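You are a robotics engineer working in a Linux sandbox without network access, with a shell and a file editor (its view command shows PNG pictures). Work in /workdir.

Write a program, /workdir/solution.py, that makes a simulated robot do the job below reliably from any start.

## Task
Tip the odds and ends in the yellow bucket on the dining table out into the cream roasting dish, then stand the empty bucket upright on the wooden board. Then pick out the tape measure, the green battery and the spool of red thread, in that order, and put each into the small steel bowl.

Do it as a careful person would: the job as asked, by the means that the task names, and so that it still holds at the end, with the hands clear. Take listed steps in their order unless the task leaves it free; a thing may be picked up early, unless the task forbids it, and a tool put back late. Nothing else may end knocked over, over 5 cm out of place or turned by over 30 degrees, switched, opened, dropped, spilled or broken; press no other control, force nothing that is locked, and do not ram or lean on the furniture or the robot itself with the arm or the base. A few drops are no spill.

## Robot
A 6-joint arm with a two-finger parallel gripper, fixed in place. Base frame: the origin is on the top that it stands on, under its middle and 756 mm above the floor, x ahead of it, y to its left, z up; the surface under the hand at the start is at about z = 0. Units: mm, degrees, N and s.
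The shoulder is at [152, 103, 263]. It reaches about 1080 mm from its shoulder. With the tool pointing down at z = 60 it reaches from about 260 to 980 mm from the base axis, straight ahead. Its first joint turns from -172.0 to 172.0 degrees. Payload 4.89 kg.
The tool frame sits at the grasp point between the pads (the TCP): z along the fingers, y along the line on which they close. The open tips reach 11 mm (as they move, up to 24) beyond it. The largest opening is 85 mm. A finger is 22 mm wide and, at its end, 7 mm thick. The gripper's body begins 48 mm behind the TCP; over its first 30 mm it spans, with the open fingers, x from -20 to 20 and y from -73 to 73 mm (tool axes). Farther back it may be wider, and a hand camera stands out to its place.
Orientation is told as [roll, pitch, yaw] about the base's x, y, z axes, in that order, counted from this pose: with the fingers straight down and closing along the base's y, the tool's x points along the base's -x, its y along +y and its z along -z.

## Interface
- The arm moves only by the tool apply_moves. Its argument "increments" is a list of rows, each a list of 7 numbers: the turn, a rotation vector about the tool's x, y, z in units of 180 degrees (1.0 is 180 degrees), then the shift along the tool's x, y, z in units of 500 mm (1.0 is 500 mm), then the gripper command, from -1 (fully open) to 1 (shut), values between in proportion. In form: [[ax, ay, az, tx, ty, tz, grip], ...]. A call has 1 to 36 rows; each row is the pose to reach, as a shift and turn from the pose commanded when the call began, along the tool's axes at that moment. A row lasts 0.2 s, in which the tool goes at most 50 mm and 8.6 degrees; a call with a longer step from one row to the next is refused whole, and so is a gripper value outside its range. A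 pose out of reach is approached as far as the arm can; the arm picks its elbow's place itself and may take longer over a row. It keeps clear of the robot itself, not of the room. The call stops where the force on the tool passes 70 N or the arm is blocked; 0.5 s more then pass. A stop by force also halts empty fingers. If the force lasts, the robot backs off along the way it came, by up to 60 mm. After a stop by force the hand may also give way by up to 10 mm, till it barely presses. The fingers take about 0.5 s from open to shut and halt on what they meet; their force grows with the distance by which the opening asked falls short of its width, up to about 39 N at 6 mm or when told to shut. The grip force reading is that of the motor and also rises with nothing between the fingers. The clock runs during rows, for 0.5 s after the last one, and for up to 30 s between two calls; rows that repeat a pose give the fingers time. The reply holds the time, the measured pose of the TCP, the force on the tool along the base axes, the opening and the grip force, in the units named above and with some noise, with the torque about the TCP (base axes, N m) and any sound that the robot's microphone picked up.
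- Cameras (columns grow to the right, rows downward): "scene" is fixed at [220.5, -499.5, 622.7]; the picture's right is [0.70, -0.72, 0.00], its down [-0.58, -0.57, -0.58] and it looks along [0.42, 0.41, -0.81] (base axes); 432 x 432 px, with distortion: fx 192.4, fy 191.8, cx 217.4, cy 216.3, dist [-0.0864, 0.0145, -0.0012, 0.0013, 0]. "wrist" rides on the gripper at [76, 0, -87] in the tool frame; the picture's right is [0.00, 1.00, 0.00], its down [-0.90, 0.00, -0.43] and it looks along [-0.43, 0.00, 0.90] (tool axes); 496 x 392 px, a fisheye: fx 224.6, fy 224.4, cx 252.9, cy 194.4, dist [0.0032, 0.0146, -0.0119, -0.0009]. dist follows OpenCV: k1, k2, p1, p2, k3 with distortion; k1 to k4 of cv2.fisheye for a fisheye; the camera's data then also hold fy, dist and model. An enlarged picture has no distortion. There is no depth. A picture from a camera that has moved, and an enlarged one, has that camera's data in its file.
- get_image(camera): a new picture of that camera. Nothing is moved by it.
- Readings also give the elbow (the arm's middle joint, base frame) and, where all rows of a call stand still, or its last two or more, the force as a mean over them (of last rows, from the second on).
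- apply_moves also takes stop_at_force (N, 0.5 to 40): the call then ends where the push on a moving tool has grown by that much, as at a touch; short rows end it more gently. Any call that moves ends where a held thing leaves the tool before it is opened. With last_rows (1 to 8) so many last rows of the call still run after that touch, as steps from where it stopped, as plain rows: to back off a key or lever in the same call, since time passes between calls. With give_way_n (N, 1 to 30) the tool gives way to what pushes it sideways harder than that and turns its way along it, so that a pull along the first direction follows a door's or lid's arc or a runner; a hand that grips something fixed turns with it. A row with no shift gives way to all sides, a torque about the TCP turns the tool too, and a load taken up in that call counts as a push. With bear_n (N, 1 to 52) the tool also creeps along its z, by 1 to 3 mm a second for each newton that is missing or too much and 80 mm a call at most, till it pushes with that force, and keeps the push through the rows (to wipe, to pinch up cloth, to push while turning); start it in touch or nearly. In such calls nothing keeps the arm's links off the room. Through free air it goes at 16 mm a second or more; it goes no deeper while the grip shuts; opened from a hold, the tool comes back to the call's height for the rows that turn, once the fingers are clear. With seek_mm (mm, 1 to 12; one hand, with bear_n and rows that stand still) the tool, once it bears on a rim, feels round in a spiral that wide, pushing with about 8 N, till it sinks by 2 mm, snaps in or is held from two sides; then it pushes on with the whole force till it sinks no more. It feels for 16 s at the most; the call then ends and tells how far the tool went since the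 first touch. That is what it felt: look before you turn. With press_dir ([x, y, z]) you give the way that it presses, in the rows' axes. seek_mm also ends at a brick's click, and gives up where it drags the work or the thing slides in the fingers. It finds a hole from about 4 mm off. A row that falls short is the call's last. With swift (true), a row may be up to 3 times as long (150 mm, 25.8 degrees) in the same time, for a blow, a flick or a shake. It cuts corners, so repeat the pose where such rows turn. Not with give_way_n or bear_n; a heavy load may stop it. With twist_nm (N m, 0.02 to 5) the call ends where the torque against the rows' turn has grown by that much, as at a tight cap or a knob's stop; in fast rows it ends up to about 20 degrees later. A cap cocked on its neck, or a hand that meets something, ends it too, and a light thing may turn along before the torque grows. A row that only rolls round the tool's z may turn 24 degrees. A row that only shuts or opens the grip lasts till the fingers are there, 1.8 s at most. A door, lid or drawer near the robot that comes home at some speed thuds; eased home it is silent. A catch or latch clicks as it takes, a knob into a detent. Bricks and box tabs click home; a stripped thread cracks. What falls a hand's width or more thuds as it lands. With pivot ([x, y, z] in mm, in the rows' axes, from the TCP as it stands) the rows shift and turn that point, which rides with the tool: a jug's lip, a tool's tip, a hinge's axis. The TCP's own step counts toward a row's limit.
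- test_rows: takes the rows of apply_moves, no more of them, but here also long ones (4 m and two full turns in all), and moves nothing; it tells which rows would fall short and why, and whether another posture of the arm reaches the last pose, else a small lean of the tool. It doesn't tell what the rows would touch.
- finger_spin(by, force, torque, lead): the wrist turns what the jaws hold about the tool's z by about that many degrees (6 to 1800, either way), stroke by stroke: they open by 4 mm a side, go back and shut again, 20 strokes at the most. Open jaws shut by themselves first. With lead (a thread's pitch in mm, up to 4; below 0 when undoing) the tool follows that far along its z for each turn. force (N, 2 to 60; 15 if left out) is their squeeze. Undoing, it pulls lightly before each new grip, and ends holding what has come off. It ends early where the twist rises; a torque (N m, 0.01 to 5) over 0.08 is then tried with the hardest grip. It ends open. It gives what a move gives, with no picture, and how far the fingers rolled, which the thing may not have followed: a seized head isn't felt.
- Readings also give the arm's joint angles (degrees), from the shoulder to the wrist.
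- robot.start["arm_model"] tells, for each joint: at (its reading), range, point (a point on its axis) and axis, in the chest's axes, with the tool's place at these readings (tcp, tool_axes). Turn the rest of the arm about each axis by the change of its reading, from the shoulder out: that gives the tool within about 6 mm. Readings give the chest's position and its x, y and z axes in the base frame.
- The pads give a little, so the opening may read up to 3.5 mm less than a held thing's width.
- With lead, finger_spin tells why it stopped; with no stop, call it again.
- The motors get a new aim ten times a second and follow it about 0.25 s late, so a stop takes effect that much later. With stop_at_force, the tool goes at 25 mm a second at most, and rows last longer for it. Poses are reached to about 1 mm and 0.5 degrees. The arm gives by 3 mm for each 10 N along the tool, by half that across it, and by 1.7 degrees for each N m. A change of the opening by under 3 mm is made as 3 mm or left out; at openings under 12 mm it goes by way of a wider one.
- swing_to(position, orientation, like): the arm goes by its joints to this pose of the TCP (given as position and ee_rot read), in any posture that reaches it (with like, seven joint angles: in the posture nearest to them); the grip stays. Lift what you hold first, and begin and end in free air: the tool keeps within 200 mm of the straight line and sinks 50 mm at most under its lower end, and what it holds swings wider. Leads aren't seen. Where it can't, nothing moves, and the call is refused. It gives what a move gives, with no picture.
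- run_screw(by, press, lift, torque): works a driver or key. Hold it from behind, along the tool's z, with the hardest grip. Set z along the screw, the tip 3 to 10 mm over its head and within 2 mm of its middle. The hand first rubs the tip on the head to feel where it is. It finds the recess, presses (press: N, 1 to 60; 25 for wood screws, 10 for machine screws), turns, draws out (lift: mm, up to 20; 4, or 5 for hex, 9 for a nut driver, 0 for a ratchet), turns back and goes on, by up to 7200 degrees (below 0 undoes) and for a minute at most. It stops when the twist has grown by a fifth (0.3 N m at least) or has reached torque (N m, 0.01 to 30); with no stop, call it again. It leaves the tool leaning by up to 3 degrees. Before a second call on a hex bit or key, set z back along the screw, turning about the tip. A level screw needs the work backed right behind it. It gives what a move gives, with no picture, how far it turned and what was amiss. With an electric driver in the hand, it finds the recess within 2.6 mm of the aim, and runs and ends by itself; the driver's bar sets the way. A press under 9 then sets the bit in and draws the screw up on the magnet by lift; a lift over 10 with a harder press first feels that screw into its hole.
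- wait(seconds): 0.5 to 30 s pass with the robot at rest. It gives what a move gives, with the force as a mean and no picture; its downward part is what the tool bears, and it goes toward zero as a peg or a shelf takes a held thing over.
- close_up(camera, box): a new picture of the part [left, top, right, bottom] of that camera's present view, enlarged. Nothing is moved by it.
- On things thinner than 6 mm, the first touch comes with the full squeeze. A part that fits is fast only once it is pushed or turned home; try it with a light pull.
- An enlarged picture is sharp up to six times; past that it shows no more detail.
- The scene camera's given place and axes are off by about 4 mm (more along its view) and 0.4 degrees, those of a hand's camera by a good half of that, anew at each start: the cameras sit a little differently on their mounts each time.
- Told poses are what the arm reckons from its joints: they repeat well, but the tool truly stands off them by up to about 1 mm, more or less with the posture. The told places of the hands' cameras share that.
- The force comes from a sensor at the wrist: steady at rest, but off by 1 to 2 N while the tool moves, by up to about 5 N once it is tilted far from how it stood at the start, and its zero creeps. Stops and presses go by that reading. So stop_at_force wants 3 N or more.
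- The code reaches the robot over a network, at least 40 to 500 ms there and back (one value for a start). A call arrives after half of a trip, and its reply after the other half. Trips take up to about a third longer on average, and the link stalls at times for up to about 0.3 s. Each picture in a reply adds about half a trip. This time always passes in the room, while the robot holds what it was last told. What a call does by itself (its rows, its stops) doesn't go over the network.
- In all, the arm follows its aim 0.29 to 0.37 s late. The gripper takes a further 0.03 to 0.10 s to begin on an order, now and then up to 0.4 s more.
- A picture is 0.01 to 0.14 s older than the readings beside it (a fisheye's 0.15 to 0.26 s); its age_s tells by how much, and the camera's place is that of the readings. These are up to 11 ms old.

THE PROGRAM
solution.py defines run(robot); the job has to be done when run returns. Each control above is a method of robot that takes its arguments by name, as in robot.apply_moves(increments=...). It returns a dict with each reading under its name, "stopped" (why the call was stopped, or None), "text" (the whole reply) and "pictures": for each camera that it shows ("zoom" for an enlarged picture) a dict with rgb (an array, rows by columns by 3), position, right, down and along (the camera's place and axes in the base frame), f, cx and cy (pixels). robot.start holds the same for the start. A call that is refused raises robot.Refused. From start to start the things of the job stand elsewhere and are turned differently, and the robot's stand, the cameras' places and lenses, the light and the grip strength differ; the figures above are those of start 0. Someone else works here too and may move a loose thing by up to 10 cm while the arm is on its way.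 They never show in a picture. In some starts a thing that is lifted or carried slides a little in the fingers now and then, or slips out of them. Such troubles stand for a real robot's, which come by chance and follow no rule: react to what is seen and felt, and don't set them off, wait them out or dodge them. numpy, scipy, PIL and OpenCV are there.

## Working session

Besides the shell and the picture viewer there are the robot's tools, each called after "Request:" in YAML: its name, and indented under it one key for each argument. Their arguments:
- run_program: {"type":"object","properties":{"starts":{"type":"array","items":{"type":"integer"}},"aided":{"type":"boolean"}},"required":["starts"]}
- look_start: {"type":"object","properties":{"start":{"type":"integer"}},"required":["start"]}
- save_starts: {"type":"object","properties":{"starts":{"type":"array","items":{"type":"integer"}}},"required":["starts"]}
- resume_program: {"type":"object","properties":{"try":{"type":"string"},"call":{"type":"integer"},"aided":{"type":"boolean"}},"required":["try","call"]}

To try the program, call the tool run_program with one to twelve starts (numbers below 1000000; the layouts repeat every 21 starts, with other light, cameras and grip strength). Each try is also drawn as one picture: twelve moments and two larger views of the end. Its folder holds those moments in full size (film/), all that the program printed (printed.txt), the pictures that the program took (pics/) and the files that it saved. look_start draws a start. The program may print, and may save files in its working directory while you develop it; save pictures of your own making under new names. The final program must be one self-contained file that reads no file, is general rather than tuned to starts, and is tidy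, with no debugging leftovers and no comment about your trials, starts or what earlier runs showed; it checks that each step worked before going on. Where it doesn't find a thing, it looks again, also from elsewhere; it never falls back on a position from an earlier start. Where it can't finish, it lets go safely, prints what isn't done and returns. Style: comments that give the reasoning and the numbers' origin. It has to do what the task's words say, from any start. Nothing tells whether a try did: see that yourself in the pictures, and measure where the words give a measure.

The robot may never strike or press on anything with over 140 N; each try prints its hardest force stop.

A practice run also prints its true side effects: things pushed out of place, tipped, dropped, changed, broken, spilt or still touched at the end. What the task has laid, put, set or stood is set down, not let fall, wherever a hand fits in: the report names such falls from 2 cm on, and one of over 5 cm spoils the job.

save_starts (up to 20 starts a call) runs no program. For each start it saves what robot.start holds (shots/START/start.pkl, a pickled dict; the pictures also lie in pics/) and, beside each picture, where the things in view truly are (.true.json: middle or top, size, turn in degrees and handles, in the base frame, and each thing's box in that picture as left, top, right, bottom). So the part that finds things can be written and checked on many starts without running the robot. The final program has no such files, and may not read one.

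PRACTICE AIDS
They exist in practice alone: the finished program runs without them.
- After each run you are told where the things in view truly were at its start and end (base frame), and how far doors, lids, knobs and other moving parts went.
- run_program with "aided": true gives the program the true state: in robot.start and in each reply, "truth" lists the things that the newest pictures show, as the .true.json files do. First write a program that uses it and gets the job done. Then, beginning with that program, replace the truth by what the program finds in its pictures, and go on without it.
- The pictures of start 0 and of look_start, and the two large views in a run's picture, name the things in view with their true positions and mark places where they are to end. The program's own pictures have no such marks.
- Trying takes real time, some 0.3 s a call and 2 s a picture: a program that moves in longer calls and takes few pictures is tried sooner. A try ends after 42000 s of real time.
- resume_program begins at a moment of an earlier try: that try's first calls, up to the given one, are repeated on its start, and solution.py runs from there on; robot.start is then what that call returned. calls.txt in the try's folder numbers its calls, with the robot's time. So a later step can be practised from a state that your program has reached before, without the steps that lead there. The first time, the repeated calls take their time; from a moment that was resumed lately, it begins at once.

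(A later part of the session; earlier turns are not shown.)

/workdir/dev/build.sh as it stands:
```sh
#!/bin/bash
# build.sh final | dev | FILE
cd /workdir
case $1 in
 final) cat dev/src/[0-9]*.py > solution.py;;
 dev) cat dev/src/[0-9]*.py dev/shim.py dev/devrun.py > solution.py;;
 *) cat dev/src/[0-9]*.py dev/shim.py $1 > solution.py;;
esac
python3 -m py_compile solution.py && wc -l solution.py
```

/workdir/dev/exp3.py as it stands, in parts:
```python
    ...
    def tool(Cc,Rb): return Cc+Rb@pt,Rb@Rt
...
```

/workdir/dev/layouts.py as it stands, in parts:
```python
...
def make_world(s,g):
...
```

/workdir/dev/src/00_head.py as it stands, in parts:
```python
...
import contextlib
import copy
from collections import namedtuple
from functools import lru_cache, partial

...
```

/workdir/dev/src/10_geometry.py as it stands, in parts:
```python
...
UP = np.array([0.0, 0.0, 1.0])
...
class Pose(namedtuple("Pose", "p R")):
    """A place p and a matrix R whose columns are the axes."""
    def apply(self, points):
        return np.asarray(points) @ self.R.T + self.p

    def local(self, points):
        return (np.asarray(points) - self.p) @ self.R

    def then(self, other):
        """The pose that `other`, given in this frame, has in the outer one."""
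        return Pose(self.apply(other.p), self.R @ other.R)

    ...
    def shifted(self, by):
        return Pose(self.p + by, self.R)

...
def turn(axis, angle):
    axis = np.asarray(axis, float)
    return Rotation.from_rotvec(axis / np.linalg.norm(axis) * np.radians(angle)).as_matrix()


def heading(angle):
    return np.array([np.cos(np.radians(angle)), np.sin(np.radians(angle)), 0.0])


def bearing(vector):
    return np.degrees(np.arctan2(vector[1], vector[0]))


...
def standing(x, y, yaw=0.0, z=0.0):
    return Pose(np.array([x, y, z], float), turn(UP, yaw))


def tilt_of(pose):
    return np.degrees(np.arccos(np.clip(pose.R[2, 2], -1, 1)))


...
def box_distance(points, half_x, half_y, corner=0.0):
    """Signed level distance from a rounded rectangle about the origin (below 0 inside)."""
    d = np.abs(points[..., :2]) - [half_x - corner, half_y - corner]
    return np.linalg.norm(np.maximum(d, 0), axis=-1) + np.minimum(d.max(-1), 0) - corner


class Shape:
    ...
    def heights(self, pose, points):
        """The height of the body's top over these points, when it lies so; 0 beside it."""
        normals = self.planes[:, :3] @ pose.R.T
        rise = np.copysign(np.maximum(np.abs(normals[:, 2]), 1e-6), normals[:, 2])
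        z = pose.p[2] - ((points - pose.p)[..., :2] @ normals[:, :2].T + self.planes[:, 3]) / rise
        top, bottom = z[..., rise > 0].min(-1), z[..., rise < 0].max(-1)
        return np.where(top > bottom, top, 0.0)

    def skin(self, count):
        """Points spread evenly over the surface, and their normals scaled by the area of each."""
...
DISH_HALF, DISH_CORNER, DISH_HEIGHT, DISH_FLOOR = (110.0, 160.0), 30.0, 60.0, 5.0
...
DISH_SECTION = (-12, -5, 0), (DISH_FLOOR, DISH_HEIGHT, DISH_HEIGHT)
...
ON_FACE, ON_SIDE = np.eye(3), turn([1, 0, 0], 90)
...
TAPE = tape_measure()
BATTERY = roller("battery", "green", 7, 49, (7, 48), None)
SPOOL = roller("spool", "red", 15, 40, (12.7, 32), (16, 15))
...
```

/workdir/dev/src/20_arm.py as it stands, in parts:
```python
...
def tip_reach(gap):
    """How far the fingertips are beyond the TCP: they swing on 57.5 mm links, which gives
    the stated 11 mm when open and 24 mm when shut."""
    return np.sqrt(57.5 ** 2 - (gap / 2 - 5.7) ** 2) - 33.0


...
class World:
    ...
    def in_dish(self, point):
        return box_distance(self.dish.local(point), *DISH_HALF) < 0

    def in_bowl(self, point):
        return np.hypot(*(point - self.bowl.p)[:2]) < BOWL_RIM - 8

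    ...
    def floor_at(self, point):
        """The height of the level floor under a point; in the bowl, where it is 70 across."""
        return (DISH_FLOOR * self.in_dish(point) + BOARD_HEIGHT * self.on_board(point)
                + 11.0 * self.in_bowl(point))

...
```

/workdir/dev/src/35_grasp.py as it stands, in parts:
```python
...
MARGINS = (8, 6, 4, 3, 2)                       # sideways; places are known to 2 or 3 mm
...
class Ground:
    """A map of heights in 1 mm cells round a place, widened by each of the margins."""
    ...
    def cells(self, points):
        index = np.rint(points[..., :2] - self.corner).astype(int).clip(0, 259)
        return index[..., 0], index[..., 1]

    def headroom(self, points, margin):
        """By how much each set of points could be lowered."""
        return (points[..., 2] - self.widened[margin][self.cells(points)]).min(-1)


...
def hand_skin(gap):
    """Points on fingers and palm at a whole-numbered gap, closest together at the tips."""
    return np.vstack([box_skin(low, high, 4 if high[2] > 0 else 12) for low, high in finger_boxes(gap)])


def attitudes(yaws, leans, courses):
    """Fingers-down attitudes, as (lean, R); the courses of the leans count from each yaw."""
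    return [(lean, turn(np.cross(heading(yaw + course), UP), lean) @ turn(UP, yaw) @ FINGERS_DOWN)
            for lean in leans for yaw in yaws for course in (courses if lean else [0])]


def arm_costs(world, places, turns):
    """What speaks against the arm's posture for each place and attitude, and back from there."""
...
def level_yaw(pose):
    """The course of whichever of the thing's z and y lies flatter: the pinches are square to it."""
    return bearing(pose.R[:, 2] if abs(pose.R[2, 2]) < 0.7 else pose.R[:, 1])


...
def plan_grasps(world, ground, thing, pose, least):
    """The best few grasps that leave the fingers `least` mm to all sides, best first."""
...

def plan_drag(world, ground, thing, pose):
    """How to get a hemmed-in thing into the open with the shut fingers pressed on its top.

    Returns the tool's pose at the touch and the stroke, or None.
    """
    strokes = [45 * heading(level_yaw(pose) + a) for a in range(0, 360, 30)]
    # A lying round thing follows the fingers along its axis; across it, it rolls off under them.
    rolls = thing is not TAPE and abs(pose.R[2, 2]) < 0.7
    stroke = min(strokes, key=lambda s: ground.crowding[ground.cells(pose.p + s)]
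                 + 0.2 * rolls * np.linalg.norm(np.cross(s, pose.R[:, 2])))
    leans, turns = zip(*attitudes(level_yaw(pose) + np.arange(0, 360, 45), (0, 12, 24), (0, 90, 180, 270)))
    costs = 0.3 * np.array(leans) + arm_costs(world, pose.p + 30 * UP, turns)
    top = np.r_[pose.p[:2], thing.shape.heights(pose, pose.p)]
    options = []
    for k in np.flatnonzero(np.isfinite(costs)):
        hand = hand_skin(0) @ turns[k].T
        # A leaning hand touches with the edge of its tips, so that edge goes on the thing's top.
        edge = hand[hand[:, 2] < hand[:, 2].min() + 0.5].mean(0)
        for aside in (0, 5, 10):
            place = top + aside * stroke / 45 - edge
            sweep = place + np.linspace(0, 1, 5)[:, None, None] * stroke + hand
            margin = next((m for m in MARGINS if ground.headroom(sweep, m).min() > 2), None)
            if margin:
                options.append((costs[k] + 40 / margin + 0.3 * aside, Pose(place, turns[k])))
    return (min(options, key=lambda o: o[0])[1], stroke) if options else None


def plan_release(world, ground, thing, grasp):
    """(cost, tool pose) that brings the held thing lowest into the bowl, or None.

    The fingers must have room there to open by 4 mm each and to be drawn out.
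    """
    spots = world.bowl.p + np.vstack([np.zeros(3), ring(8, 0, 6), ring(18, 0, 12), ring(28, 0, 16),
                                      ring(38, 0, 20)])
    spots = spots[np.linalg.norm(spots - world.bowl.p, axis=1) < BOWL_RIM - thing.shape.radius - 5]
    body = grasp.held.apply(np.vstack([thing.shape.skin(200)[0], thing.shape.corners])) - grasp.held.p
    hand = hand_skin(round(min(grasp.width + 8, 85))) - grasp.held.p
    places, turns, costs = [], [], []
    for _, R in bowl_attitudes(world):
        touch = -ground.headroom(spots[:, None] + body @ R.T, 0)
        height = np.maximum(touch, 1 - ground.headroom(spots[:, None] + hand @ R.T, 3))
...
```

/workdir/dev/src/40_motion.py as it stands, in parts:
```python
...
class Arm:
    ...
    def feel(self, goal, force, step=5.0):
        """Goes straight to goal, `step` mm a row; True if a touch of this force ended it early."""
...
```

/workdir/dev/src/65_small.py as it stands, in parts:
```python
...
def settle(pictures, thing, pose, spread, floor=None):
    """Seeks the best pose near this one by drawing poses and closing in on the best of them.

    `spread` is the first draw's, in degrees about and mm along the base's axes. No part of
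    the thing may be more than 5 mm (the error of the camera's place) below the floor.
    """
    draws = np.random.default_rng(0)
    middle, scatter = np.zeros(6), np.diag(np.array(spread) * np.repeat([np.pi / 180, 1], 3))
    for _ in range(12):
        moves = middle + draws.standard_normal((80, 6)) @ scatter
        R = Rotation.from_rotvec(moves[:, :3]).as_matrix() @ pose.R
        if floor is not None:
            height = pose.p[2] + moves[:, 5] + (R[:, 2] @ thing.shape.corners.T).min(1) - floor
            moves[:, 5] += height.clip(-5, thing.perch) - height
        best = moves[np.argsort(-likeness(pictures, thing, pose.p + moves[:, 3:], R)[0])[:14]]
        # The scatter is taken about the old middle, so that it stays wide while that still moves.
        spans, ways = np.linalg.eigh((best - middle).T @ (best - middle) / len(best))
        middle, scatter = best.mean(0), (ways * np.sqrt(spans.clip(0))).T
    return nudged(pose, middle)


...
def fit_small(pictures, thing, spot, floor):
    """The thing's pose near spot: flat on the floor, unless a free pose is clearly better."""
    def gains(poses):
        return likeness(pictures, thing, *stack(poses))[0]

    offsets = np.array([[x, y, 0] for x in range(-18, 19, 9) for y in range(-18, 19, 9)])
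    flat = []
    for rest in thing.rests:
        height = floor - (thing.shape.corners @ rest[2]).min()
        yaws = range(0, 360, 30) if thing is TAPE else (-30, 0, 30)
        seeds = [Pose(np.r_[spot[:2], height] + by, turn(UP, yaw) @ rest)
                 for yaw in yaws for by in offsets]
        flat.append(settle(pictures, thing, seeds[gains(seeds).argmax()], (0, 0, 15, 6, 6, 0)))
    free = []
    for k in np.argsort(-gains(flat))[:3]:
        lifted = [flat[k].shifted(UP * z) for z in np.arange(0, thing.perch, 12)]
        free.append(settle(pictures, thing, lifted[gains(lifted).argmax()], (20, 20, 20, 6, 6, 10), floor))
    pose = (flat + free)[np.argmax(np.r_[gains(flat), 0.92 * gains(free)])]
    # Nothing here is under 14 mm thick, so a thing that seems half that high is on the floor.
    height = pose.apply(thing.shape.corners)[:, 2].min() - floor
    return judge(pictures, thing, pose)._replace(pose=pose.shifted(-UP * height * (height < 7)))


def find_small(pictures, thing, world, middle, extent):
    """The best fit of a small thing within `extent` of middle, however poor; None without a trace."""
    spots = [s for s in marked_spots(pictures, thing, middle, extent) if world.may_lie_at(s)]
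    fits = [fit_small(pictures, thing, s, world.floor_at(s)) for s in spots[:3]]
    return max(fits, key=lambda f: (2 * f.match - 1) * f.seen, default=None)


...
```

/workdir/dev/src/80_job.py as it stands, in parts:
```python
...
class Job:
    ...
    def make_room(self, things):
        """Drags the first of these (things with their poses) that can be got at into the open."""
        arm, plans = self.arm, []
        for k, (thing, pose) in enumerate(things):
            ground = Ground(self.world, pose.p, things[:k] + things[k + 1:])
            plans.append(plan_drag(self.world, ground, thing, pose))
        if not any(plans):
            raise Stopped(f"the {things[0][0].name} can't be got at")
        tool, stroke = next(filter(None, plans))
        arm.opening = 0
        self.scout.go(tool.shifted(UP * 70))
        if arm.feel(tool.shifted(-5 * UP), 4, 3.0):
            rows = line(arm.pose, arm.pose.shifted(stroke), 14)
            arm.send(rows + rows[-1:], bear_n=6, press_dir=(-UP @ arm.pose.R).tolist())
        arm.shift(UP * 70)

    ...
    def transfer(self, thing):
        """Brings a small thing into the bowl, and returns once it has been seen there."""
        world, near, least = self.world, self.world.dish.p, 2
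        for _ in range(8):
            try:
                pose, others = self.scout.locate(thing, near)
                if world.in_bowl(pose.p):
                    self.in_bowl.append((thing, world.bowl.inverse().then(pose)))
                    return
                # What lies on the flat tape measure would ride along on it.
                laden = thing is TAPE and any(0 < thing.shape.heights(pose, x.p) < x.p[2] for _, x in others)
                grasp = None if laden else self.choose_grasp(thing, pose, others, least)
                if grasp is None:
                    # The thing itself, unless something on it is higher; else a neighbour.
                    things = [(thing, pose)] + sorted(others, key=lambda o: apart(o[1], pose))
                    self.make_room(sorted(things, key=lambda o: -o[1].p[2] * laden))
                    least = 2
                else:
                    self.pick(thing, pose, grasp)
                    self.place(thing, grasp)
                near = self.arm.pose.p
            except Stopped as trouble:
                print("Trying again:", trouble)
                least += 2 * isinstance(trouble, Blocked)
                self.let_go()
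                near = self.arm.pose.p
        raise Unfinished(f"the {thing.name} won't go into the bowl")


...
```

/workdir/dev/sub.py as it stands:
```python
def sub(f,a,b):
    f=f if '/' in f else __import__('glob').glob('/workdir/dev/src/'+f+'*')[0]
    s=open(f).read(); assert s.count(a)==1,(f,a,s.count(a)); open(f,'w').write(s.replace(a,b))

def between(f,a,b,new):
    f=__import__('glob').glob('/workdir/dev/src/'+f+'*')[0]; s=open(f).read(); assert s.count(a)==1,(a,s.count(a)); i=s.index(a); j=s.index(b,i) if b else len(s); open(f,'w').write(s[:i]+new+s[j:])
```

```bash
cd /workdir && cat dev/shim.py dev/devrun.py dev/lg.sh dev/load.py dev/sub.py dev/see.py; dev/build.sh dev
```

```text
# ======================================================================== DEV SHIM
import pickle as _pk, sys as _sys, time as _time, traceback as _tb
_LOG = open('log.txt', 'a') if False else None
def log(*a):
    with open('log.txt', 'a') as f: print(*a, file=f)
class _Spy:
    def __init__(s, robot):
        s._r = robot; s.start = robot.start; s.Refused = robot.Refused; s.n = 0; s.last = robot.start; s.truth = {}; s.tag = ''
        s._note(robot.start)
    def _note(s, r):
        for t in r.get('truth') or []: s.truth[t['name']] = t
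    def _who(s):
        f = _sys._getframe(2); names = []
        while f and f.f_code.co_name not in ('run', '_run'):
            names.append(f.f_code.co_name); f = f.f_back
        return '<'.join(n for n in names if n not in ('send', 'picture', '<lambda>', '<listcomp>'))[:70]
    def __getattr__(s, name):
        def call(**kw):
            r = getattr(s._r, name)(**kw); s.n += 1; s._note(r)
            if name in ('get_image', 'close_up'):
                d = list(r['pictures'].values())[0]
                _pk.dump(dict(data=d, position=s.last['position'], ee_rot=s.last['ee_rot'], gap=s.last['finger_gap'], truth=dict(s.truth), seen=[t['name'] for t in r.get('truth') or []], tag=s.tag, who=s._who()), open('p%03d.pkl' % s.n, 'wb'))
                log(s.n, name, s.tag, s._who())
            elif name == 'apply_moves':
                s.last = r
                log(s.n, 't', r['t'], s._who(), 'rows', len(kw['increments']), 'p', r['position'], 'F', r['wrist_force'], 'gap', r['finger_gap'], r['grip_force'], *(['STOP', r['stopped']] if r['stopped'] else []), *[l for l in r['text'].split('\n') if 'sound' in l.lower() or 'heard' in l.lower()])
            return r
        return call

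_run = run
def _wrap(cls, name, fmt):
    f = getattr(cls, name)
    def g(self, *a, **k):
        t = _time.process_time()
        try: r = f(self, *a, **k)
        except Exception as e:
            log('  !!', name, repr(e)[:150]); raise
        try: log('  >>', name, fmt(self, a, r), 'cpu %.1f' % (_time.process_time() - t))
        except Exception as e: log('  >>', name, 'fmt', repr(e))
        return r
    setattr(cls, name, g)
_NM = {'bucket':'bucket','dish':'roasting dish','board':'bread board','bowl':'prep bowl','tape measure':'tape measure','battery':'battery','spool':'spool of thread'}
def _err(s, name, pose):
    t = s.arm.robot.truth.get(_NM[name])
    if pose is None: return name + ' None'
    o = '%s %s yaw %.0f tilt %.0f' % (name, pose.p.round().astype(int).tolist(), pose.yaw, tilt_of(pose))
    return o + (' err %s' % (pose.p - t['centre']).round()[:3 if name in ('tape measure','battery','spool') else 2].astype(int).tolist() if t else '')
_wrap(Scout, 'survey', lambda s, a, r: ([_err(s, t.name, getattr(s.world, t.name)) for t in LARGE_THINGS], [o.pose.p[:2].round().tolist() for o in s.world.others[::2]], (s.arm.mount * np.repeat([57.3, 1], 3)).round(1).tolist()))
_wrap(Scout, 'sight', lambda s, a, r: (r if r is None else round(r, 1), _err(s, a[0].name, getattr(s.world, a[0].name))))
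_wrap(Scout, 'look_at_bucket', lambda s, a, r: (_err(s, 'bucket', s.world.bucket), int(bucket_contents(r, s.world.bucket))))
_wrap(Scout, 'locate', lambda s, a, r: [_err(s, a[0].name, r[0])] + [_err(s, t.name, p) for t, p in r[1]])
_wrap(Scout, 'lies_there', lambda s, a, r: r)
_wrap(Job, 'choose_grasp', lambda s, a, r: r and ('cost %.0f open %d width %d lean %.0f z %.1f' % (r.cost, r.opening, r.width, 180 - tilt_of(r.tool), r.tool.p[2]), r.held.p.round().tolist()))
for _n in ('take_bucket', 'tip_bucket', 'stand_bucket', 'make_room', 'pick', 'place', 'let_go'): _wrap(Job, _n, lambda s, a, r: '')
_fs = find_small
def find_small(*a):
    f = _fs(*a); log('  find_small', a[1].name, f and (f.pose.p.round().tolist(), round(f.match, 2), round(f.seen, 2))); return f
_pr = plan_release
def plan_release(*a):
    r = _pr(*a)
    if _sys._getframe(1).f_code.co_name == 'place' and r:
        P = r[1].then(a[3].held); log('  release cost %.0f tcp z %.1f lean %.0f thing r %.0f z %.0f tilt %.0f room %.0f' % (r[0], r[1].p[2], 180 - tilt_of(r[1]), apart(P, a[0].bowl), P.p[2], tilt_of(P), a[0].path_room([r[1]], ('bowl',), False)[0]))
    return r
def run(robot):
    try: _run(_Spy(robot))
    except Exception:
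        log(_tb.format_exc()); print(_tb.format_exc()[-700:])
#!/bin/bash
# lg.sh RUN [from] [to] : condensed log
grep -v -E "^[0-9]+ (get_image|close_up) |^[0-9]+ t .*<aim<|find_small .* None|>> (pick|place|let_go|lies_there True|take_b|tip_b|stand_b)" /workdir/runs/$1/log.txt | grep -E "${4:-.}" | sed -e 's/; the commanded[^h]*//' -e 's/ cpu.*//' -e 's/np.float64//g' -e 's/<g<[a-z_]*//' -e 's/the force on the tool changed by as much as was asked.*/TOUCH/' | cut -c1-200 | sed -n "${2:-1},${3:-\$}p"
import glob,sys,pickle,time,json
sys.path.insert(0,'/workdir/dev')
for f in sorted(glob.glob('/workdir/dev/src/[0-9]*.py')): exec(compile(open(f).read(),f,'exec'))
L=lambda f: pickle.load(open(f,'rb'))
def tool_of(d):
    # tool pose from a wrist picture's camera
    A=np.array([d['right'],d['down'],d['along']]).T
    c,s=np.cos(np.radians(CAMERA_PITCH)),np.sin(np.radians(CAMERA_PITCH))
    R=A@np.array([[0,1,0],[-c,0,-s],[-s,0,c]]); return Pose(d['position']-R@CAMERA_PLACE,R)
def sheet(ims,cols,size,out='/workdir/dev/m.png',labels=None):
    o=[]
    for k,im in enumerate(ims):
        im=np.asarray(im)
        if im.dtype!=np.uint8: im=(np.nan_to_num(im.astype(float)).clip(0,1)*255).astype(np.uint8)
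        if im.ndim==2: im=np.dstack([im]*3)
        s=size/max(im.shape[:2]); im=cv2.resize(np.ascontiguousarray(im[:,:,::-1]),None,fx=s,fy=s,interpolation=cv2.INTER_AREA if s<1 else cv2.INTER_CUBIC)
        if labels: cv2.putText(im,str(labels[k]),(3,13),0,0.45,(0,255,0),1)
        o.append(im)
    H=max(i.shape[0] for i in o); W=max(i.shape[1] for i in o)
    o=[np.pad(i,((0,H-i.shape[0]),(0,W-i.shape[1]),(0,0))) for i in o]
    while len(o)%cols: o.append(o[0]*0)
    cv2.imwrite(out,np.vstack([np.hstack(o[i:i+cols]) for i in range(0,len(o),cols)]))
def pose_in(d): return Pose(np.array(d['position'],float),Rotation.from_euler('xyz',d['ee_rot'],degrees=True).as_matrix()@FINGERS_DOWN)
def pic_of(d): return Picture(d['data'],pose_in(d),d['gap'])
def pkls(pat,tags=None):
    for f in sorted(glob.glob('/workdir/runs/'+pat+'/p[0-9]*.pkl')):
        d=L(f); d['name']=f.split('/')[-2].split('start')[1]+':'+f.split('/')[-1][1:4]
        if tags is None or d['tag'] in tags: yield d
NM={'bucket':'bucket','dish':'roasting dish','board':'bread board','bowl':'prep bowl','tape measure':'tape measure','battery':'battery','spool':'spool of thread'}
def draw(p,colour,shape,pose,reach=6,usemap=False,size=400,margin=12):
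    pts,n,d,h,px=find_edges(p,colour,shape,pose,reach)
    uv=p.project(pose.apply(shape.corners)); lo=np.maximum(uv.min(0)-margin,0).astype(int); hi=np.minimum(uv.max(0)+margin,p.rgb.shape[1::-1]).astype(int)
    im=p.rgb if not usemap else np.dstack([(np.nan_to_num(p.maps[colour],nan=.3)*255).astype(np.uint8)]*3)
    im=im[lo[1]:hi[1],lo[0]:hi[0]]
    if im.size==0: return np.zeros((9,9,3),np.uint8)
    s=size/max(im.shape[:2]); im=cv2.resize(im,None,fx=s,fy=s,interpolation=cv2.INTER_CUBIC)
    f=lambda X: ((p.project(X)-lo+.5)*s-.5).round().astype(int)
    for a,b,hh in zip(f(pts),f(pts+n*d[:,None]),h):
        cv2.circle(im,tuple(a),1,(0,0,255),-1)
        if hh>.1: cv2.circle(im,tuple(b),2,(0,255,0),1)
    return im
def sub(f,a,b):
    f=f if '/' in f else __import__('glob').glob('/workdir/dev/src/'+f+'*')[0]
    s=open(f).read(); assert s.count(a)==1,(f,a,s.count(a)); open(f,'w').write(s.replace(a,b))

def between(f,a,b,new):
    f=__import__('glob').glob('/workdir/dev/src/'+f+'*')[0]; s=open(f).read(); assert s.count(a)==1,(a,s.count(a)); i=s.index(a); j=s.index(b,i) if b else len(s); open(f,'w').write(s[:i]+new+s[j:])
exec(open('/workdir/dev/load.py').read())
# see.py COLS SIZE files...
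fs=sys.argv[3:]; D=[L(f) for f in fs]
sheet([d['data']['rgb'] for d in D],int(sys.argv[1]),int(sys.argv[2]),labels=[f.split('/')[-1][1:4]+' '+d['tag'] for f,d in zip(fs,D)])
1996 solution.py
```

```bash
cd /workdir && cat dev/layouts.py; cat > dev/t2.py <<'E'
exec(open('/workdir/dev/load.py').read())
exec(open('/workdir/dev/layouts.py').read())
w=make_world(11,globals())
w.dish=standing(694,-518,129); w.bowl=standing(985,-303); w.bucket=standing(534,-5,0,16)
pose=Pose(np.array([841,-500,12.]),turn(UP,169)@ON_SIDE)
print('local',w.dish.local(pose.p), bearing(w.dish.R.T@pose.R[:,2]))
g=Ground(w,pose.p,[])
leans, turns = zip(*attitudes(level_yaw(pose) + np.arange(0, 360, 10), (0, 8, 16, 26, 36),(0, 90, 180, 270)))
c=arm_costs(w,pose.p+12*UP,turns)
for l in (0,8,16,26,36): print(l,np.isfinite(c[np.array(leans)==l]).sum(),(np.array(leans)==l).sum())
print(plan_grasps(w,g,BATTERY,pose,2))
print(plan_drag(w,g,BATTERY,pose))
E
OMP_NUM_THREADS=1 python3 dev/t2.py; dev/lg.sh 015_start11 1 400 'locate|choose|make_room' | head -12
```

```text
import json,pickle,numpy as np
def truth(s):
    T={}
    for k in (s%21,s%21+21):
        try:
            for c in ['scene','wrist']:
                for t in json.load(open(f'/workdir/shots/{k}/pics/000_{c}.true.json'))['things']: T.setdefault(t['name'],t)
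        except FileNotFoundError: pass
    return T
def make_world(s,g):
    T=truth(s); w=g['World'](); st=g['standing']
    f=lambda n,d=0: st(*T[n]['centre'][:2],T[n]['yaw']+d)
    w.bucket=f('bucket',90); w.dish=f('roasting dish'); w.board=f('bread board'); w.bowl=f('prep bowl')
    B=f('bucket'); B0=st(304,-332,-45)
    for (x,y),r,h in (((297,127),22,265),((509,340),22,265),((297,127),45,60),((509,340),45,60),((764,127),140,105)):
        p=B.apply(B0.local([x,y,0])); w.others.append(g['post'](p[0],p[1],r,h))
    return w
local [ -78.52147018 -125.56822337   12.        ] -49.99999999999999
0 0 36
8 43 144
16 54 144
26 54 144
36 54 144
[]
None
  >> locate ['tape measure [644, -512, 49] yaw -91 tilt 90 err [4, 2, 11]', 'spool [694, -535, 25] yaw -32 tilt 0 err [1, 0, 0]']
  >> choose_grasp ('cost 8 open 48 width 32 lean 0 z 63.2', [-4.0, 0.0, 15.0])
  >> locate ['tape measure [969, -305, 69] yaw 137 tilt 68 err [-11, 5, 29]']
  >> locate ['battery [841, -500, 12] yaw 169 tilt 90 err [1, 0, 0]']
  >> choose_grasp None
  !! make_room Stopped("the battery can't be got at")
  >> locate ['battery [841, -500, 12] yaw 169 tilt 90 err [1, 0, 0]']
  >> choose_grasp None
  !! make_room Stopped("the battery can't be got at")
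  >> locate ['battery [841, -500, 12] yaw 169 tilt 90 err [1, 0, 0]']
  >> choose_grasp None
  !! make_room Stopped("the battery can't be got at")
```

```bash
cd /workdir && cat > /tmp/e.py <<'E'
exec(open('dev/sub.py').read())
between('35','def plan_drag(','def plan_release(','''def plan_drag(world, ground, thing, pose):
    """How to get a hemmed-in thing into the open with the shut fingers pressed on its top.

    Returns the tool's pose at the touch, the stroke and the thing's shift by it; or None.
    """
    # A lying round thing follows the fingers along its axis. Across it, it rolls at half their
    # speed, so the stroke has to end before it comes out behind the tips.
    across = heading(level_yaw(pose) + 90) * (thing is not TAPE and abs(pose.R[2, 2]) < 0.7)
    body = pose.apply(np.vstack([thing.shape.skin(200)[0], thing.shape.corners]))

    def outcome(stroke):
        shift = stroke - 0.5 * (stroke @ across) * across
        blocked = min(ground.headroom(body, 0), 0) - ground.headroom(body + 0.5 * shift, 0) > 3
        return 2 * ground.crowding[ground.cells(pose.p + shift)] + 30 * blocked, shift

    ways = sorted((heading(level_yaw(pose) + a) for a in range(0, 360, 30)),
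                  key=lambda way: outcome(40 * way)[0])[:3]
    leans, turns = zip(*attitudes(level_yaw(pose) + np.arange(0, 360, 45), (0, 10, 20, 32),
                                  (0, 90, 180, 270)))
    costs = 0.3 * np.array(leans) + arm_costs(world, pose.p + 30 * UP, turns)
    top = np.r_[pose.p[:2], thing.shape.heights(pose, pose.p)]
    options = []
    for k in np.flatnonzero(np.isfinite(costs)):
        hand = hand_skin(0) @ turns[k].T
        tips = hand[hand_skin(0)[:, 2] > tip_reach(0) - 0.1]
        # A leaning hand touches with the edge of its tips, so that edge goes on the thing's top.
        edge = tips[tips[:, 2] < tips[:, 2].min() + 0.5].mean(0)
        for way, aside in itertools.product(ways, (-5, 0, 5, 10)):
            place, rolling = top + aside * way - edge, (way @ across) * across
            behind = ((top - place - tips) @ rolling).max() / max(rolling @ rolling, 1e-3)
            stroke = way * (min(2 * behind - 4, 45) if rolling @ rolling > 1e-3 else 45)
            sweep = place + np.linspace(0, 1, 4)[:, None, None] * stroke + hand
            margin = next((m for m in MARGINS if ground.headroom(sweep, m).min() > 2), None)
            if margin and stroke @ way > 10 and np.hypot(*(place + tips - top)[:, :2].T).min() < 3:
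                crowding, shift = outcome(stroke)
                options.append((costs[k] + 30 / margin + 0.3 * abs(aside) + crowding,
                                Pose(place, turns[k]), stroke, shift))
    return min(options, key=lambda o: o[0])[1:] if options else None


''')
sub('00','import copy\n','import copy\nimport itertools\n')
E
python3 /tmp/e.py; cat > dev/t7.py <<'E'
exec(open('/workdir/dev/load.py').read())
exec(open('/workdir/dev/layouts.py').read())
# Monte Carlo: rollers and tape jammed against the walls/corners of the dish; can they be got?
rng=np.random.default_rng(int(sys.argv[1])); N=int(sys.argv[2])
def jam(w,thing):
    rest=thing.rests[rng.choice([0,1,1,1] if thing is SPOOL else [1] if thing is BATTERY else [0,0,0,1,3])]
    R=turn(UP,rng.uniform(0,360))@rest
    c=thing.shape.corners@R.T; z=DISH_FLOOR-c[:,2].min()
    p=np.array([0,0,z]); sx,sy=rng.choice([-1,1],2); 
    def ok(p):
        P=c+p; return (np.interp(box_distance(P,*DISH_HALF,DISH_CORNER),*DISH_SECTION,right=99)<=P[:,2]+1e-6).all()
    corner=rng.random()<.75
    if not corner: p[0]=rng.uniform(-50,50)
    for _ in range(200):
        for d in ([sx*corner,0,0],[0,sy,0]):
            if ok(p+d): p=p+d
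    return w.dish.then(Pose(p,R)),p
import collections; tally=collections.Counter()
for i in range(N):
    s=rng.integers(21); w=make_world(s,globals()); w.bucket=standing(*w.board.p[:2],0,16)
    thing=[TAPE,BATTERY,BATTERY,SPOOL,SPOOL][rng.integers(5)]
    pose,p=jam(w,thing); hist=[]; t=time.time()
    for k in range(4):
        g=Ground(w,pose.p,[]); G=plan_grasps(w,g,thing,pose,2)
        if G: hist.append('grasp %.0f'%G[0].cost); break
        d=plan_drag(w,g,thing,pose)
        if not d: hist.append('NONE'); break
        hist.append('drag %.0f/%.0f lean %.0f'%(np.linalg.norm(d[1]),np.linalg.norm(d[2]),180-tilt_of(d[0]))); pose=pose.shifted(d[2])
    tally[thing.name,len(hist),hist[-1][:4]]+=1
    if len(hist)>2 or hist[-1]=='NONE' or len(sys.argv)>3: print(s,thing.name,p.round(),'axis',(w.dish.R.T@pose.R[:,2]).round(1),hist,'%.1fs'%(time.time()-t))
print(sorted(tally.items()))
E
OMP_NUM_THREADS=1 python3 dev/t2.py | tail -3;  (OMP_NUM_THREADS=1 python3 dev/t7.py 1 25 v > /tmp/a.txt & OMP_NUM_THREADS=1 python3 dev/t7.py 2 30 > /tmp/b.txt; wait); cat /tmp/a.txt /tmp/b.txt
```

```text
(Pose(p=array([ 835.06805892, -499.73652033,   44.32151151]), R=array([[-5.59192903e-01,  7.79040489e-01,  2.83547549e-01],
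       [ 8.29037573e-01,  5.25469445e-01,  1.91255237e-01],
       [-8.36838117e-17,  3.42020143e-01, -9.39692621e-01]])), array([-21.09540368,   4.10053109,   0.        ]), array([-10.54770184,   2.05026554,   0.        ]))
9 battery [ -19. -123.   12.] axis [-0.3 -1.   0. ] ['grasp 12'] 1.8s
18 battery [ -73. -127.   12.] axis [-0.9 -0.5  0. ] ['grasp 31'] 1.2s
1 tape measure [-20. 129.  39.] axis [-0.2  1.   0. ] ['grasp 11'] 0.5s
6 tape measure [ -65. -102.   21.] axis [0. 0. 1.] ['grasp 27'] 1.0s
10 battery [ -73. -129.   12.] axis [-1. -0.  0.] ['drag 30/27 lean 0', 'grasp 22'] 4.5s
2 spool [  77. -125.   20.] axis [-1.   0.2  0. ] ['drag 45/41 lean 0', 'grasp 8'] 2.9s
11 spool [-83. 130.  25.] axis [0. 0. 1.] ['drag 45/45 lean 0', 'grasp 5'] 3.5s
8 spool [ 75. 124.  20.] axis [-0.7  0.8  0. ] ['drag 32/16 lean 10', 'grasp 14'] 2.4s
19 spool [ -80. -117.   20.] axis [0.3 1.  0. ] ['drag 40/36 lean 0', 'grasp 5'] 3.1s
16 spool [  83. -130.   25.] axis [0. 0. 1.] ['drag 45/45 lean 0', 'grasp 6'] 5.7s
17 spool [  18. -134.   20.] axis [-1. -0.  0.] ['grasp 13'] 0.6s
15 spool [ -75. -126.   20.] axis [-0.9 -0.3  0. ] ['grasp 43'] 1.0s
4 battery [ 75. 123.  12.] axis [-0.8 -0.6  0. ] ['grasp 35'] 1.2s
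18 spool [ 84. 117.  20.] axis [ 0. -1.  0.] ['drag 30/27 lean 0', 'grasp 9'] 3.4s
8 spool [ 46. 130.  20.] axis [ 1.  -0.2  0. ] ['grasp 13'] 1.0s
13 spool [-83. 130.  25.] axis [0. 0. 1.] ['drag 45/45 lean 20', 'grasp 9'] 1.5s
12 battery [ 33. 123.  12.] axis [ 0.2 -1.   0. ] ['grasp 7'] 0.8s
9 spool [ 83. 130.  25.] axis [0. 0. 1.] ['drag 45/45 lean 0', 'grasp 6'] 4.1s
16 spool [ 78. 125.  20.] axis [ 0.4 -0.9  0. ] ['drag 32/21 lean 20', 'grasp 28'] 1.2s
3 battery [-73. 132.  12.] axis [0.9 0.4 0. ] ['drag 12/6 lean 0', 'drag 26/17 lean 0', 'grasp 25'] 7.4s
11 battery [  90. -111.   12.] axis [ 0. -1.  0.] ['drag 20/18 lean 20', 'drag 11/8 lean 0', 'grasp 14'] 6.7s
12 tape measure [  52. -115.   21.] axis [0. 0. 1.] ['grasp 25'] 1.5s
15 tape measure [-16. 115.  21.] axis [0. 0. 1.] ['grasp 20'] 1.3s
20 battery [ 73. 134.  12.] axis [ 0.9 -0.3  0. ] ['drag 12/6 lean 10', 'drag 11/8 lean 0', 'grasp 40'] 6.7s
3 battery [  20. -123.   12.] axis [ 0.4 -0.9  0. ] ['grasp 14'] 1.3s
[(('battery', 1, 'gras'), 5), (('battery', 2, 'gras'), 1), (('battery', 3, 'gras'), 3), (('spool', 1, 'gras'), 3), (('spool', 2, 'gras'), 9), (('tape measure', 1, 'gras'), 4)]
17 battery [-73. 134.  12.] axis [1.  0.3 0. ] ['drag 12/6 lean 10', 'drag 12/6 lean 0', 'grasp 28'] 7.4s
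7 battery [ -73. -133.   12.] axis [ 0.9 -0.4  0. ] ['drag 12/6 lean 10', 'drag 16/11 lean 0', 'grasp 30'] 6.1s
12 battery [ -73. -131.   12.] axis [ 0.9 -0.5  0. ] ['drag 12/6 lean 0', 'drag 22/11 lean 0', 'grasp 20'] 7.0s
5 battery [ 90. 108.  12.] axis [0.1 1.  0. ] ['drag 20/18 lean 20', 'drag 11/8 lean 0', 'grasp 14'] 5.2s
0 battery [ 90. 115.  12.] axis [ 0.1 -1.   0. ] ['drag 13/6 lean 32', 'drag 11/8 lean 0', 'drag 40/36 lean 0', 'grasp 8'] 7.3s
14 battery [ 82. 123.  12.] axis [-0.4  0.9  0. ] ['drag 12/6 lean 0', 'drag 26/17 lean 0', 'grasp 24'] 4.6s
18 battery [-88. 119.  12.] axis [-0.1 -1.   0. ] ['drag 11/6 lean 20', 'drag 11/8 lean 0', 'drag 21/14 lean 0', 'grasp 22'] 8.1s
[(('battery', 1, 'gras'), 5), (('battery', 2, 'gras'), 2), (('battery', 3, 'gras'), 5), (('battery', 4, 'gras'), 2), (('spool', 1, 'gras'), 4), (('spool', 2, 'gras'), 3), (('tape measure', 1, 'gras'), 7), (('tape measure', 2, 'gras'), 2)]
```

```bash
cd /workdir && cat > /tmp/e.py <<'E'
exec(open('dev/sub.py').read())
sub('65','range(0, 360, 30) if thing is TAPE else','range(0, 360, 30) if thing.name == TAPE.name else')
sub('65','''    fits = [fit_small(pictures, thing, s, world.floor_at(s)) for s in spots[:3]]
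''','''    # Outside dish and bowl it has nothing to lie on but the table, so the rug below can't pass.
    fits = [fit_small(pictures, thing if world.in_dish(s) or world.in_bowl(s) else
                      thing._replace(perch=4.0), s, world.floor_at(s)) for s in spots[:3]]
''')
sub('80','tool, stroke = next(filter(None, plans))','tool, stroke, _ = next(filter(None, plans))')
sub('80','if arm.feel(tool.shifted(-5 * UP), 4, 3.0):','if arm.feel(tool.shifted(-8 * UP), 4, 3.0):')
sub('80','''        for _ in range(8):
            try:
                pose, others''','''        for _ in range(12):
            try:
                pose, others''')
E
python3 /tmp/e.py; dev/build.sh dev
```

```text
2012 solution.py
```

Request:
run_program:
  starts: [4,3,5,11,13]
  aided: true

```text
start 4: the program ran to its end; ended at 611 s after 315 calls; force stops 0; side effects: battery was dropped, not set down; battery was let fall 6 cm into its place; picture: runs/016_start4/film.png
truly, at the start (base frame, mm): bucket middle [304.0, -262.0, 133.0], turned -45.0 degrees; roasting dish middle [702.0, -459.0, 30.0], turned -140.0 degrees; bread board middle [523.0, 0.0, 8.0], turned 45.0 degrees; tape measure middle [332.0, -233.0, 37.0], turned -45.0 degrees; prep bowl middle [896.0, -309.0, 30.0], turned 179.0 degrees; battery middle [255.0, -254.0, 11.0], turned -45.0 degrees; spool of thread middle [304.0, -318.0, 24.0], turned -45.0 degrees; bucket handle middle [210.0, -355.0, 238.0], turned to 93.0 degrees (shut 93.0, open -93.0)
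truly, at the end (base frame, mm): bucket middle [525.0, -5.0, 149.0], turned -32.0 degrees; roasting dish middle [702.0, -459.0, 30.0], turned -140.0 degrees; bread board middle [523.0, 0.0, 8.0], turned 45.0 degrees; tape measure middle [900.0, -288.0, 39.0], turned 153.0 degrees; prep bowl middle [904.0, -303.0, 30.0], turned 179.0 degrees; battery middle [901.0, -318.0, 12.0], turned -111.0 degrees; spool of thread middle [883.0, -325.0, 27.0], turned 53.0 degrees; bucket handle middle [455.0, -117.0, 254.0], turned to 93.0 degrees (shut 93.0, open -93.0)
truly, parts that move: bucket handle turns from 93 (shut) to -93 (open) degrees: 93 at the start, 66.1 to 93 on the way, 93 at the end
Trying again: the battery can't be got into the bowl
Done.

start 3: the program ran to its end; ended at 553 s after 327 calls; force stops 0; side effects: none; picture: runs/016_start3/film.png
truly, at the start (base frame, mm): bucket middle [670.0, -450.0, 133.0], turned 90.0 degrees; roasting dish middle [487.0, 80.0, 30.0], turned -80.0 degrees; bread board middle [330.0, -480.0, 8.0], turned 180.0 degrees; tape measure middle [630.0, -450.0, 37.0], turned 90.0 degrees; prep bowl middle [347.0, -181.0, 30.0], turned -152.0 degrees; battery middle [699.0, -490.0, 11.0], turned 90.0 degrees; spool of thread middle [710.0, -410.0, 24.0], turned 90.0 degrees
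truly, at the end (base frame, mm): bucket middle [339.0, -476.0, 149.0], turned 115.0 degrees; roasting dish middle [487.0, 80.0, 30.0], turned -80.0 degrees; bread board middle [330.0, -480.0, 8.0], turned -180.0 degrees; tape measure middle [351.0, -187.0, 27.0], turned 29.0 degrees; prep bowl middle [349.0, -182.0, 30.0], turned -153.0 degrees; battery middle [335.0, -149.0, 24.0], turned 118.0 degrees; spool of thread middle [330.0, -206.0, 63.0], turned 125.0 degrees; bucket handle middle [459.0, -419.0, 254.0], turned to 93.0 degrees (shut 93.0, open -93.0)
truly, parts that move: bucket handle turns from 93 (shut) to -93 (open) degrees: 93 at the start, 66.9 to 93 on the way, 93 at the end
Trying again: the battery can't be got at
Trying again: the fingers haven't closed on the spool
Done.

start 5: the program ran to its end; ended at 383 s after 195 calls; force stops 0; side effects: none; picture: runs/016_start5/film.png
truly, at the start (base frame, mm): bucket middle [304.0, -332.0, 133.0], turned -45.0 degrees; roasting dish middle [587.0, -587.0, 30.0], turned -45.0 degrees; bread board middle [523.0, -71.0, 8.0], turned 45.0 degrees; tape measure middle [332.0, -304.0, 37.0], turned -45.0 degrees; prep bowl middle [839.0, -304.0, 30.0], turned 53.0 degrees; battery middle [255.0, -325.0, 11.0], turned -45.0 degrees; spool of thread middle [304.0, -389.0, 24.0], turned -45.0 degrees; table candle middle [297.0, 127.0, 185.0], turned -45.0 degrees; orange middle [733.0, 103.0, 34.0]; table candle middle [509.0, 339.0, 185.0], turned -45.0 degrees; orange middle [717.0, 167.0, 35.0]; orange middle [805.0, 76.0, 38.0]; fruit bowl middle [764.0, 127.0, 31.0], turned -45.0 degrees; candlestick middle [297.0, 127.0, 65.0], turned -45.0 degrees; orange middle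 [806.0, 186.0, 37.0]
truly, at the end (base frame, mm): bucket middle [531.0, -71.0, 149.0], turned 71.0 degrees; roasting dish middle [587.0, -587.0, 30.0], turned -45.0 degrees; bread board middle [523.0, -71.0, 8.0], turned 45.0 degrees; tape measure middle [841.0, -311.0, 28.0], turned -140.0 degrees; prep bowl middle [839.0, -306.0, 30.0], turned 55.0 degrees; battery middle [813.0, -280.0, 23.0], turned 128.0 degrees; spool of thread middle [810.0, -276.0, 46.0], turned -49.0 degrees; bucket handle middle [657.0, -114.0, 254.0], turned to 93.0 degrees (shut 93.0, open -93.0)
truly, parts that move: bucket handle turns from 93 (shut) to -93 (open) degrees: 93 at the start, 66.5 to 93 on the way, 93 at the end
Done.

start 11: the program ran to its end; ended at 393 s after 187 calls; force stops 0; side effects: none; picture: runs/016_start11/film.png
truly, at the start (base frame, mm): bucket middle [304.0, -262.0, 133.0], turned -45.0 degrees; roasting dish middle [694.0, -518.0, 30.0], turned 129.0 degrees; bread board middle [523.0, 0.0, 8.0], turned 45.0 degrees; tape measure middle [332.0, -233.0, 37.0], turned -45.0 degrees; prep bowl middle [985.0, -303.0, 30.0], turned 3.0 degrees; battery middle [255.0, -254.0, 11.0], turned -45.0 degrees; spool of thread middle [304.0, -318.0, 24.0], turned -45.0 degrees; bucket handle middle [210.0, -355.0, 238.0], turned to 93.0 degrees (shut 93.0, open -93.0)
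truly, at the end (base frame, mm): bucket middle [522.0, -1.0, 149.0], turned -52.0 degrees; roasting dish middle [694.0, -518.0, 30.0], turned 129.0 degrees; bread board middle [523.0, 0.0, 8.0], turned 45.0 degrees; tape measure middle [991.0, -299.0, 28.0], turned -11.0 degrees; prep bowl middle [985.0, -305.0, 30.0], turned 3.0 degrees; battery middle [967.0, -336.0, 22.0], turned -103.0 degrees; spool of thread middle [944.0, -292.0, 47.0], turned -20.0 degrees; bucket handle middle [418.0, -83.0, 254.0], turned to 93.0 degrees (shut 93.0, open -93.0)
truly, parts that move: bucket handle turns from 93 (shut) to -93 (open) degrees: 93 at the start, 68.8 to 93 on the way, 93 at the end
Done.

start 13: the program ran to its end; ended at 334 s after 190 calls; force stops 0; side effects: none; picture: runs/016_start13/film.png
truly, at the start (base frame, mm): bucket middle [304.0, -332.0, 133.0], turned -45.0 degrees; roasting dish middle [643.0, -371.0, 30.0], turned -44.0 degrees; bread board middle [523.0, -71.0, 8.0], turned 45.0 degrees; tape measure middle [332.0, -304.0, 37.0], turned -45.0 degrees; prep bowl middle [969.0, -202.0, 30.0], turned -132.0 degrees; battery middle [255.0, -325.0, 11.0], turned -45.0 degrees; spool of thread middle [304.0, -389.0, 24.0], turned -45.0 degrees
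truly, at the end (base frame, mm): bucket middle [515.0, -57.0, 149.0], turned 75.0 degrees; roasting dish middle [643.0, -371.0, 30.0], turned -44.0 degrees; bread board middle [523.0, -71.0, 8.0], turned 45.0 degrees; tape measure middle [969.0, -193.0, 27.0], turned -138.0 degrees; prep bowl middle [970.0, -200.0, 30.0], turned -131.0 degrees; battery middle [938.0, -222.0, 26.0], turned -140.0 degrees; spool of thread middle [922.0, -203.0, 55.0], turned -122.0 degrees; bucket handle middle [644.0, -91.0, 254.0], turned to 93.0 degrees (shut 93.0, open -93.0)
truly, parts that move: bucket handle turns from 93 (shut) to -93 (open) degrees: 93 at the start, 73 to 93 on the way, 93 at the end
Done.
```

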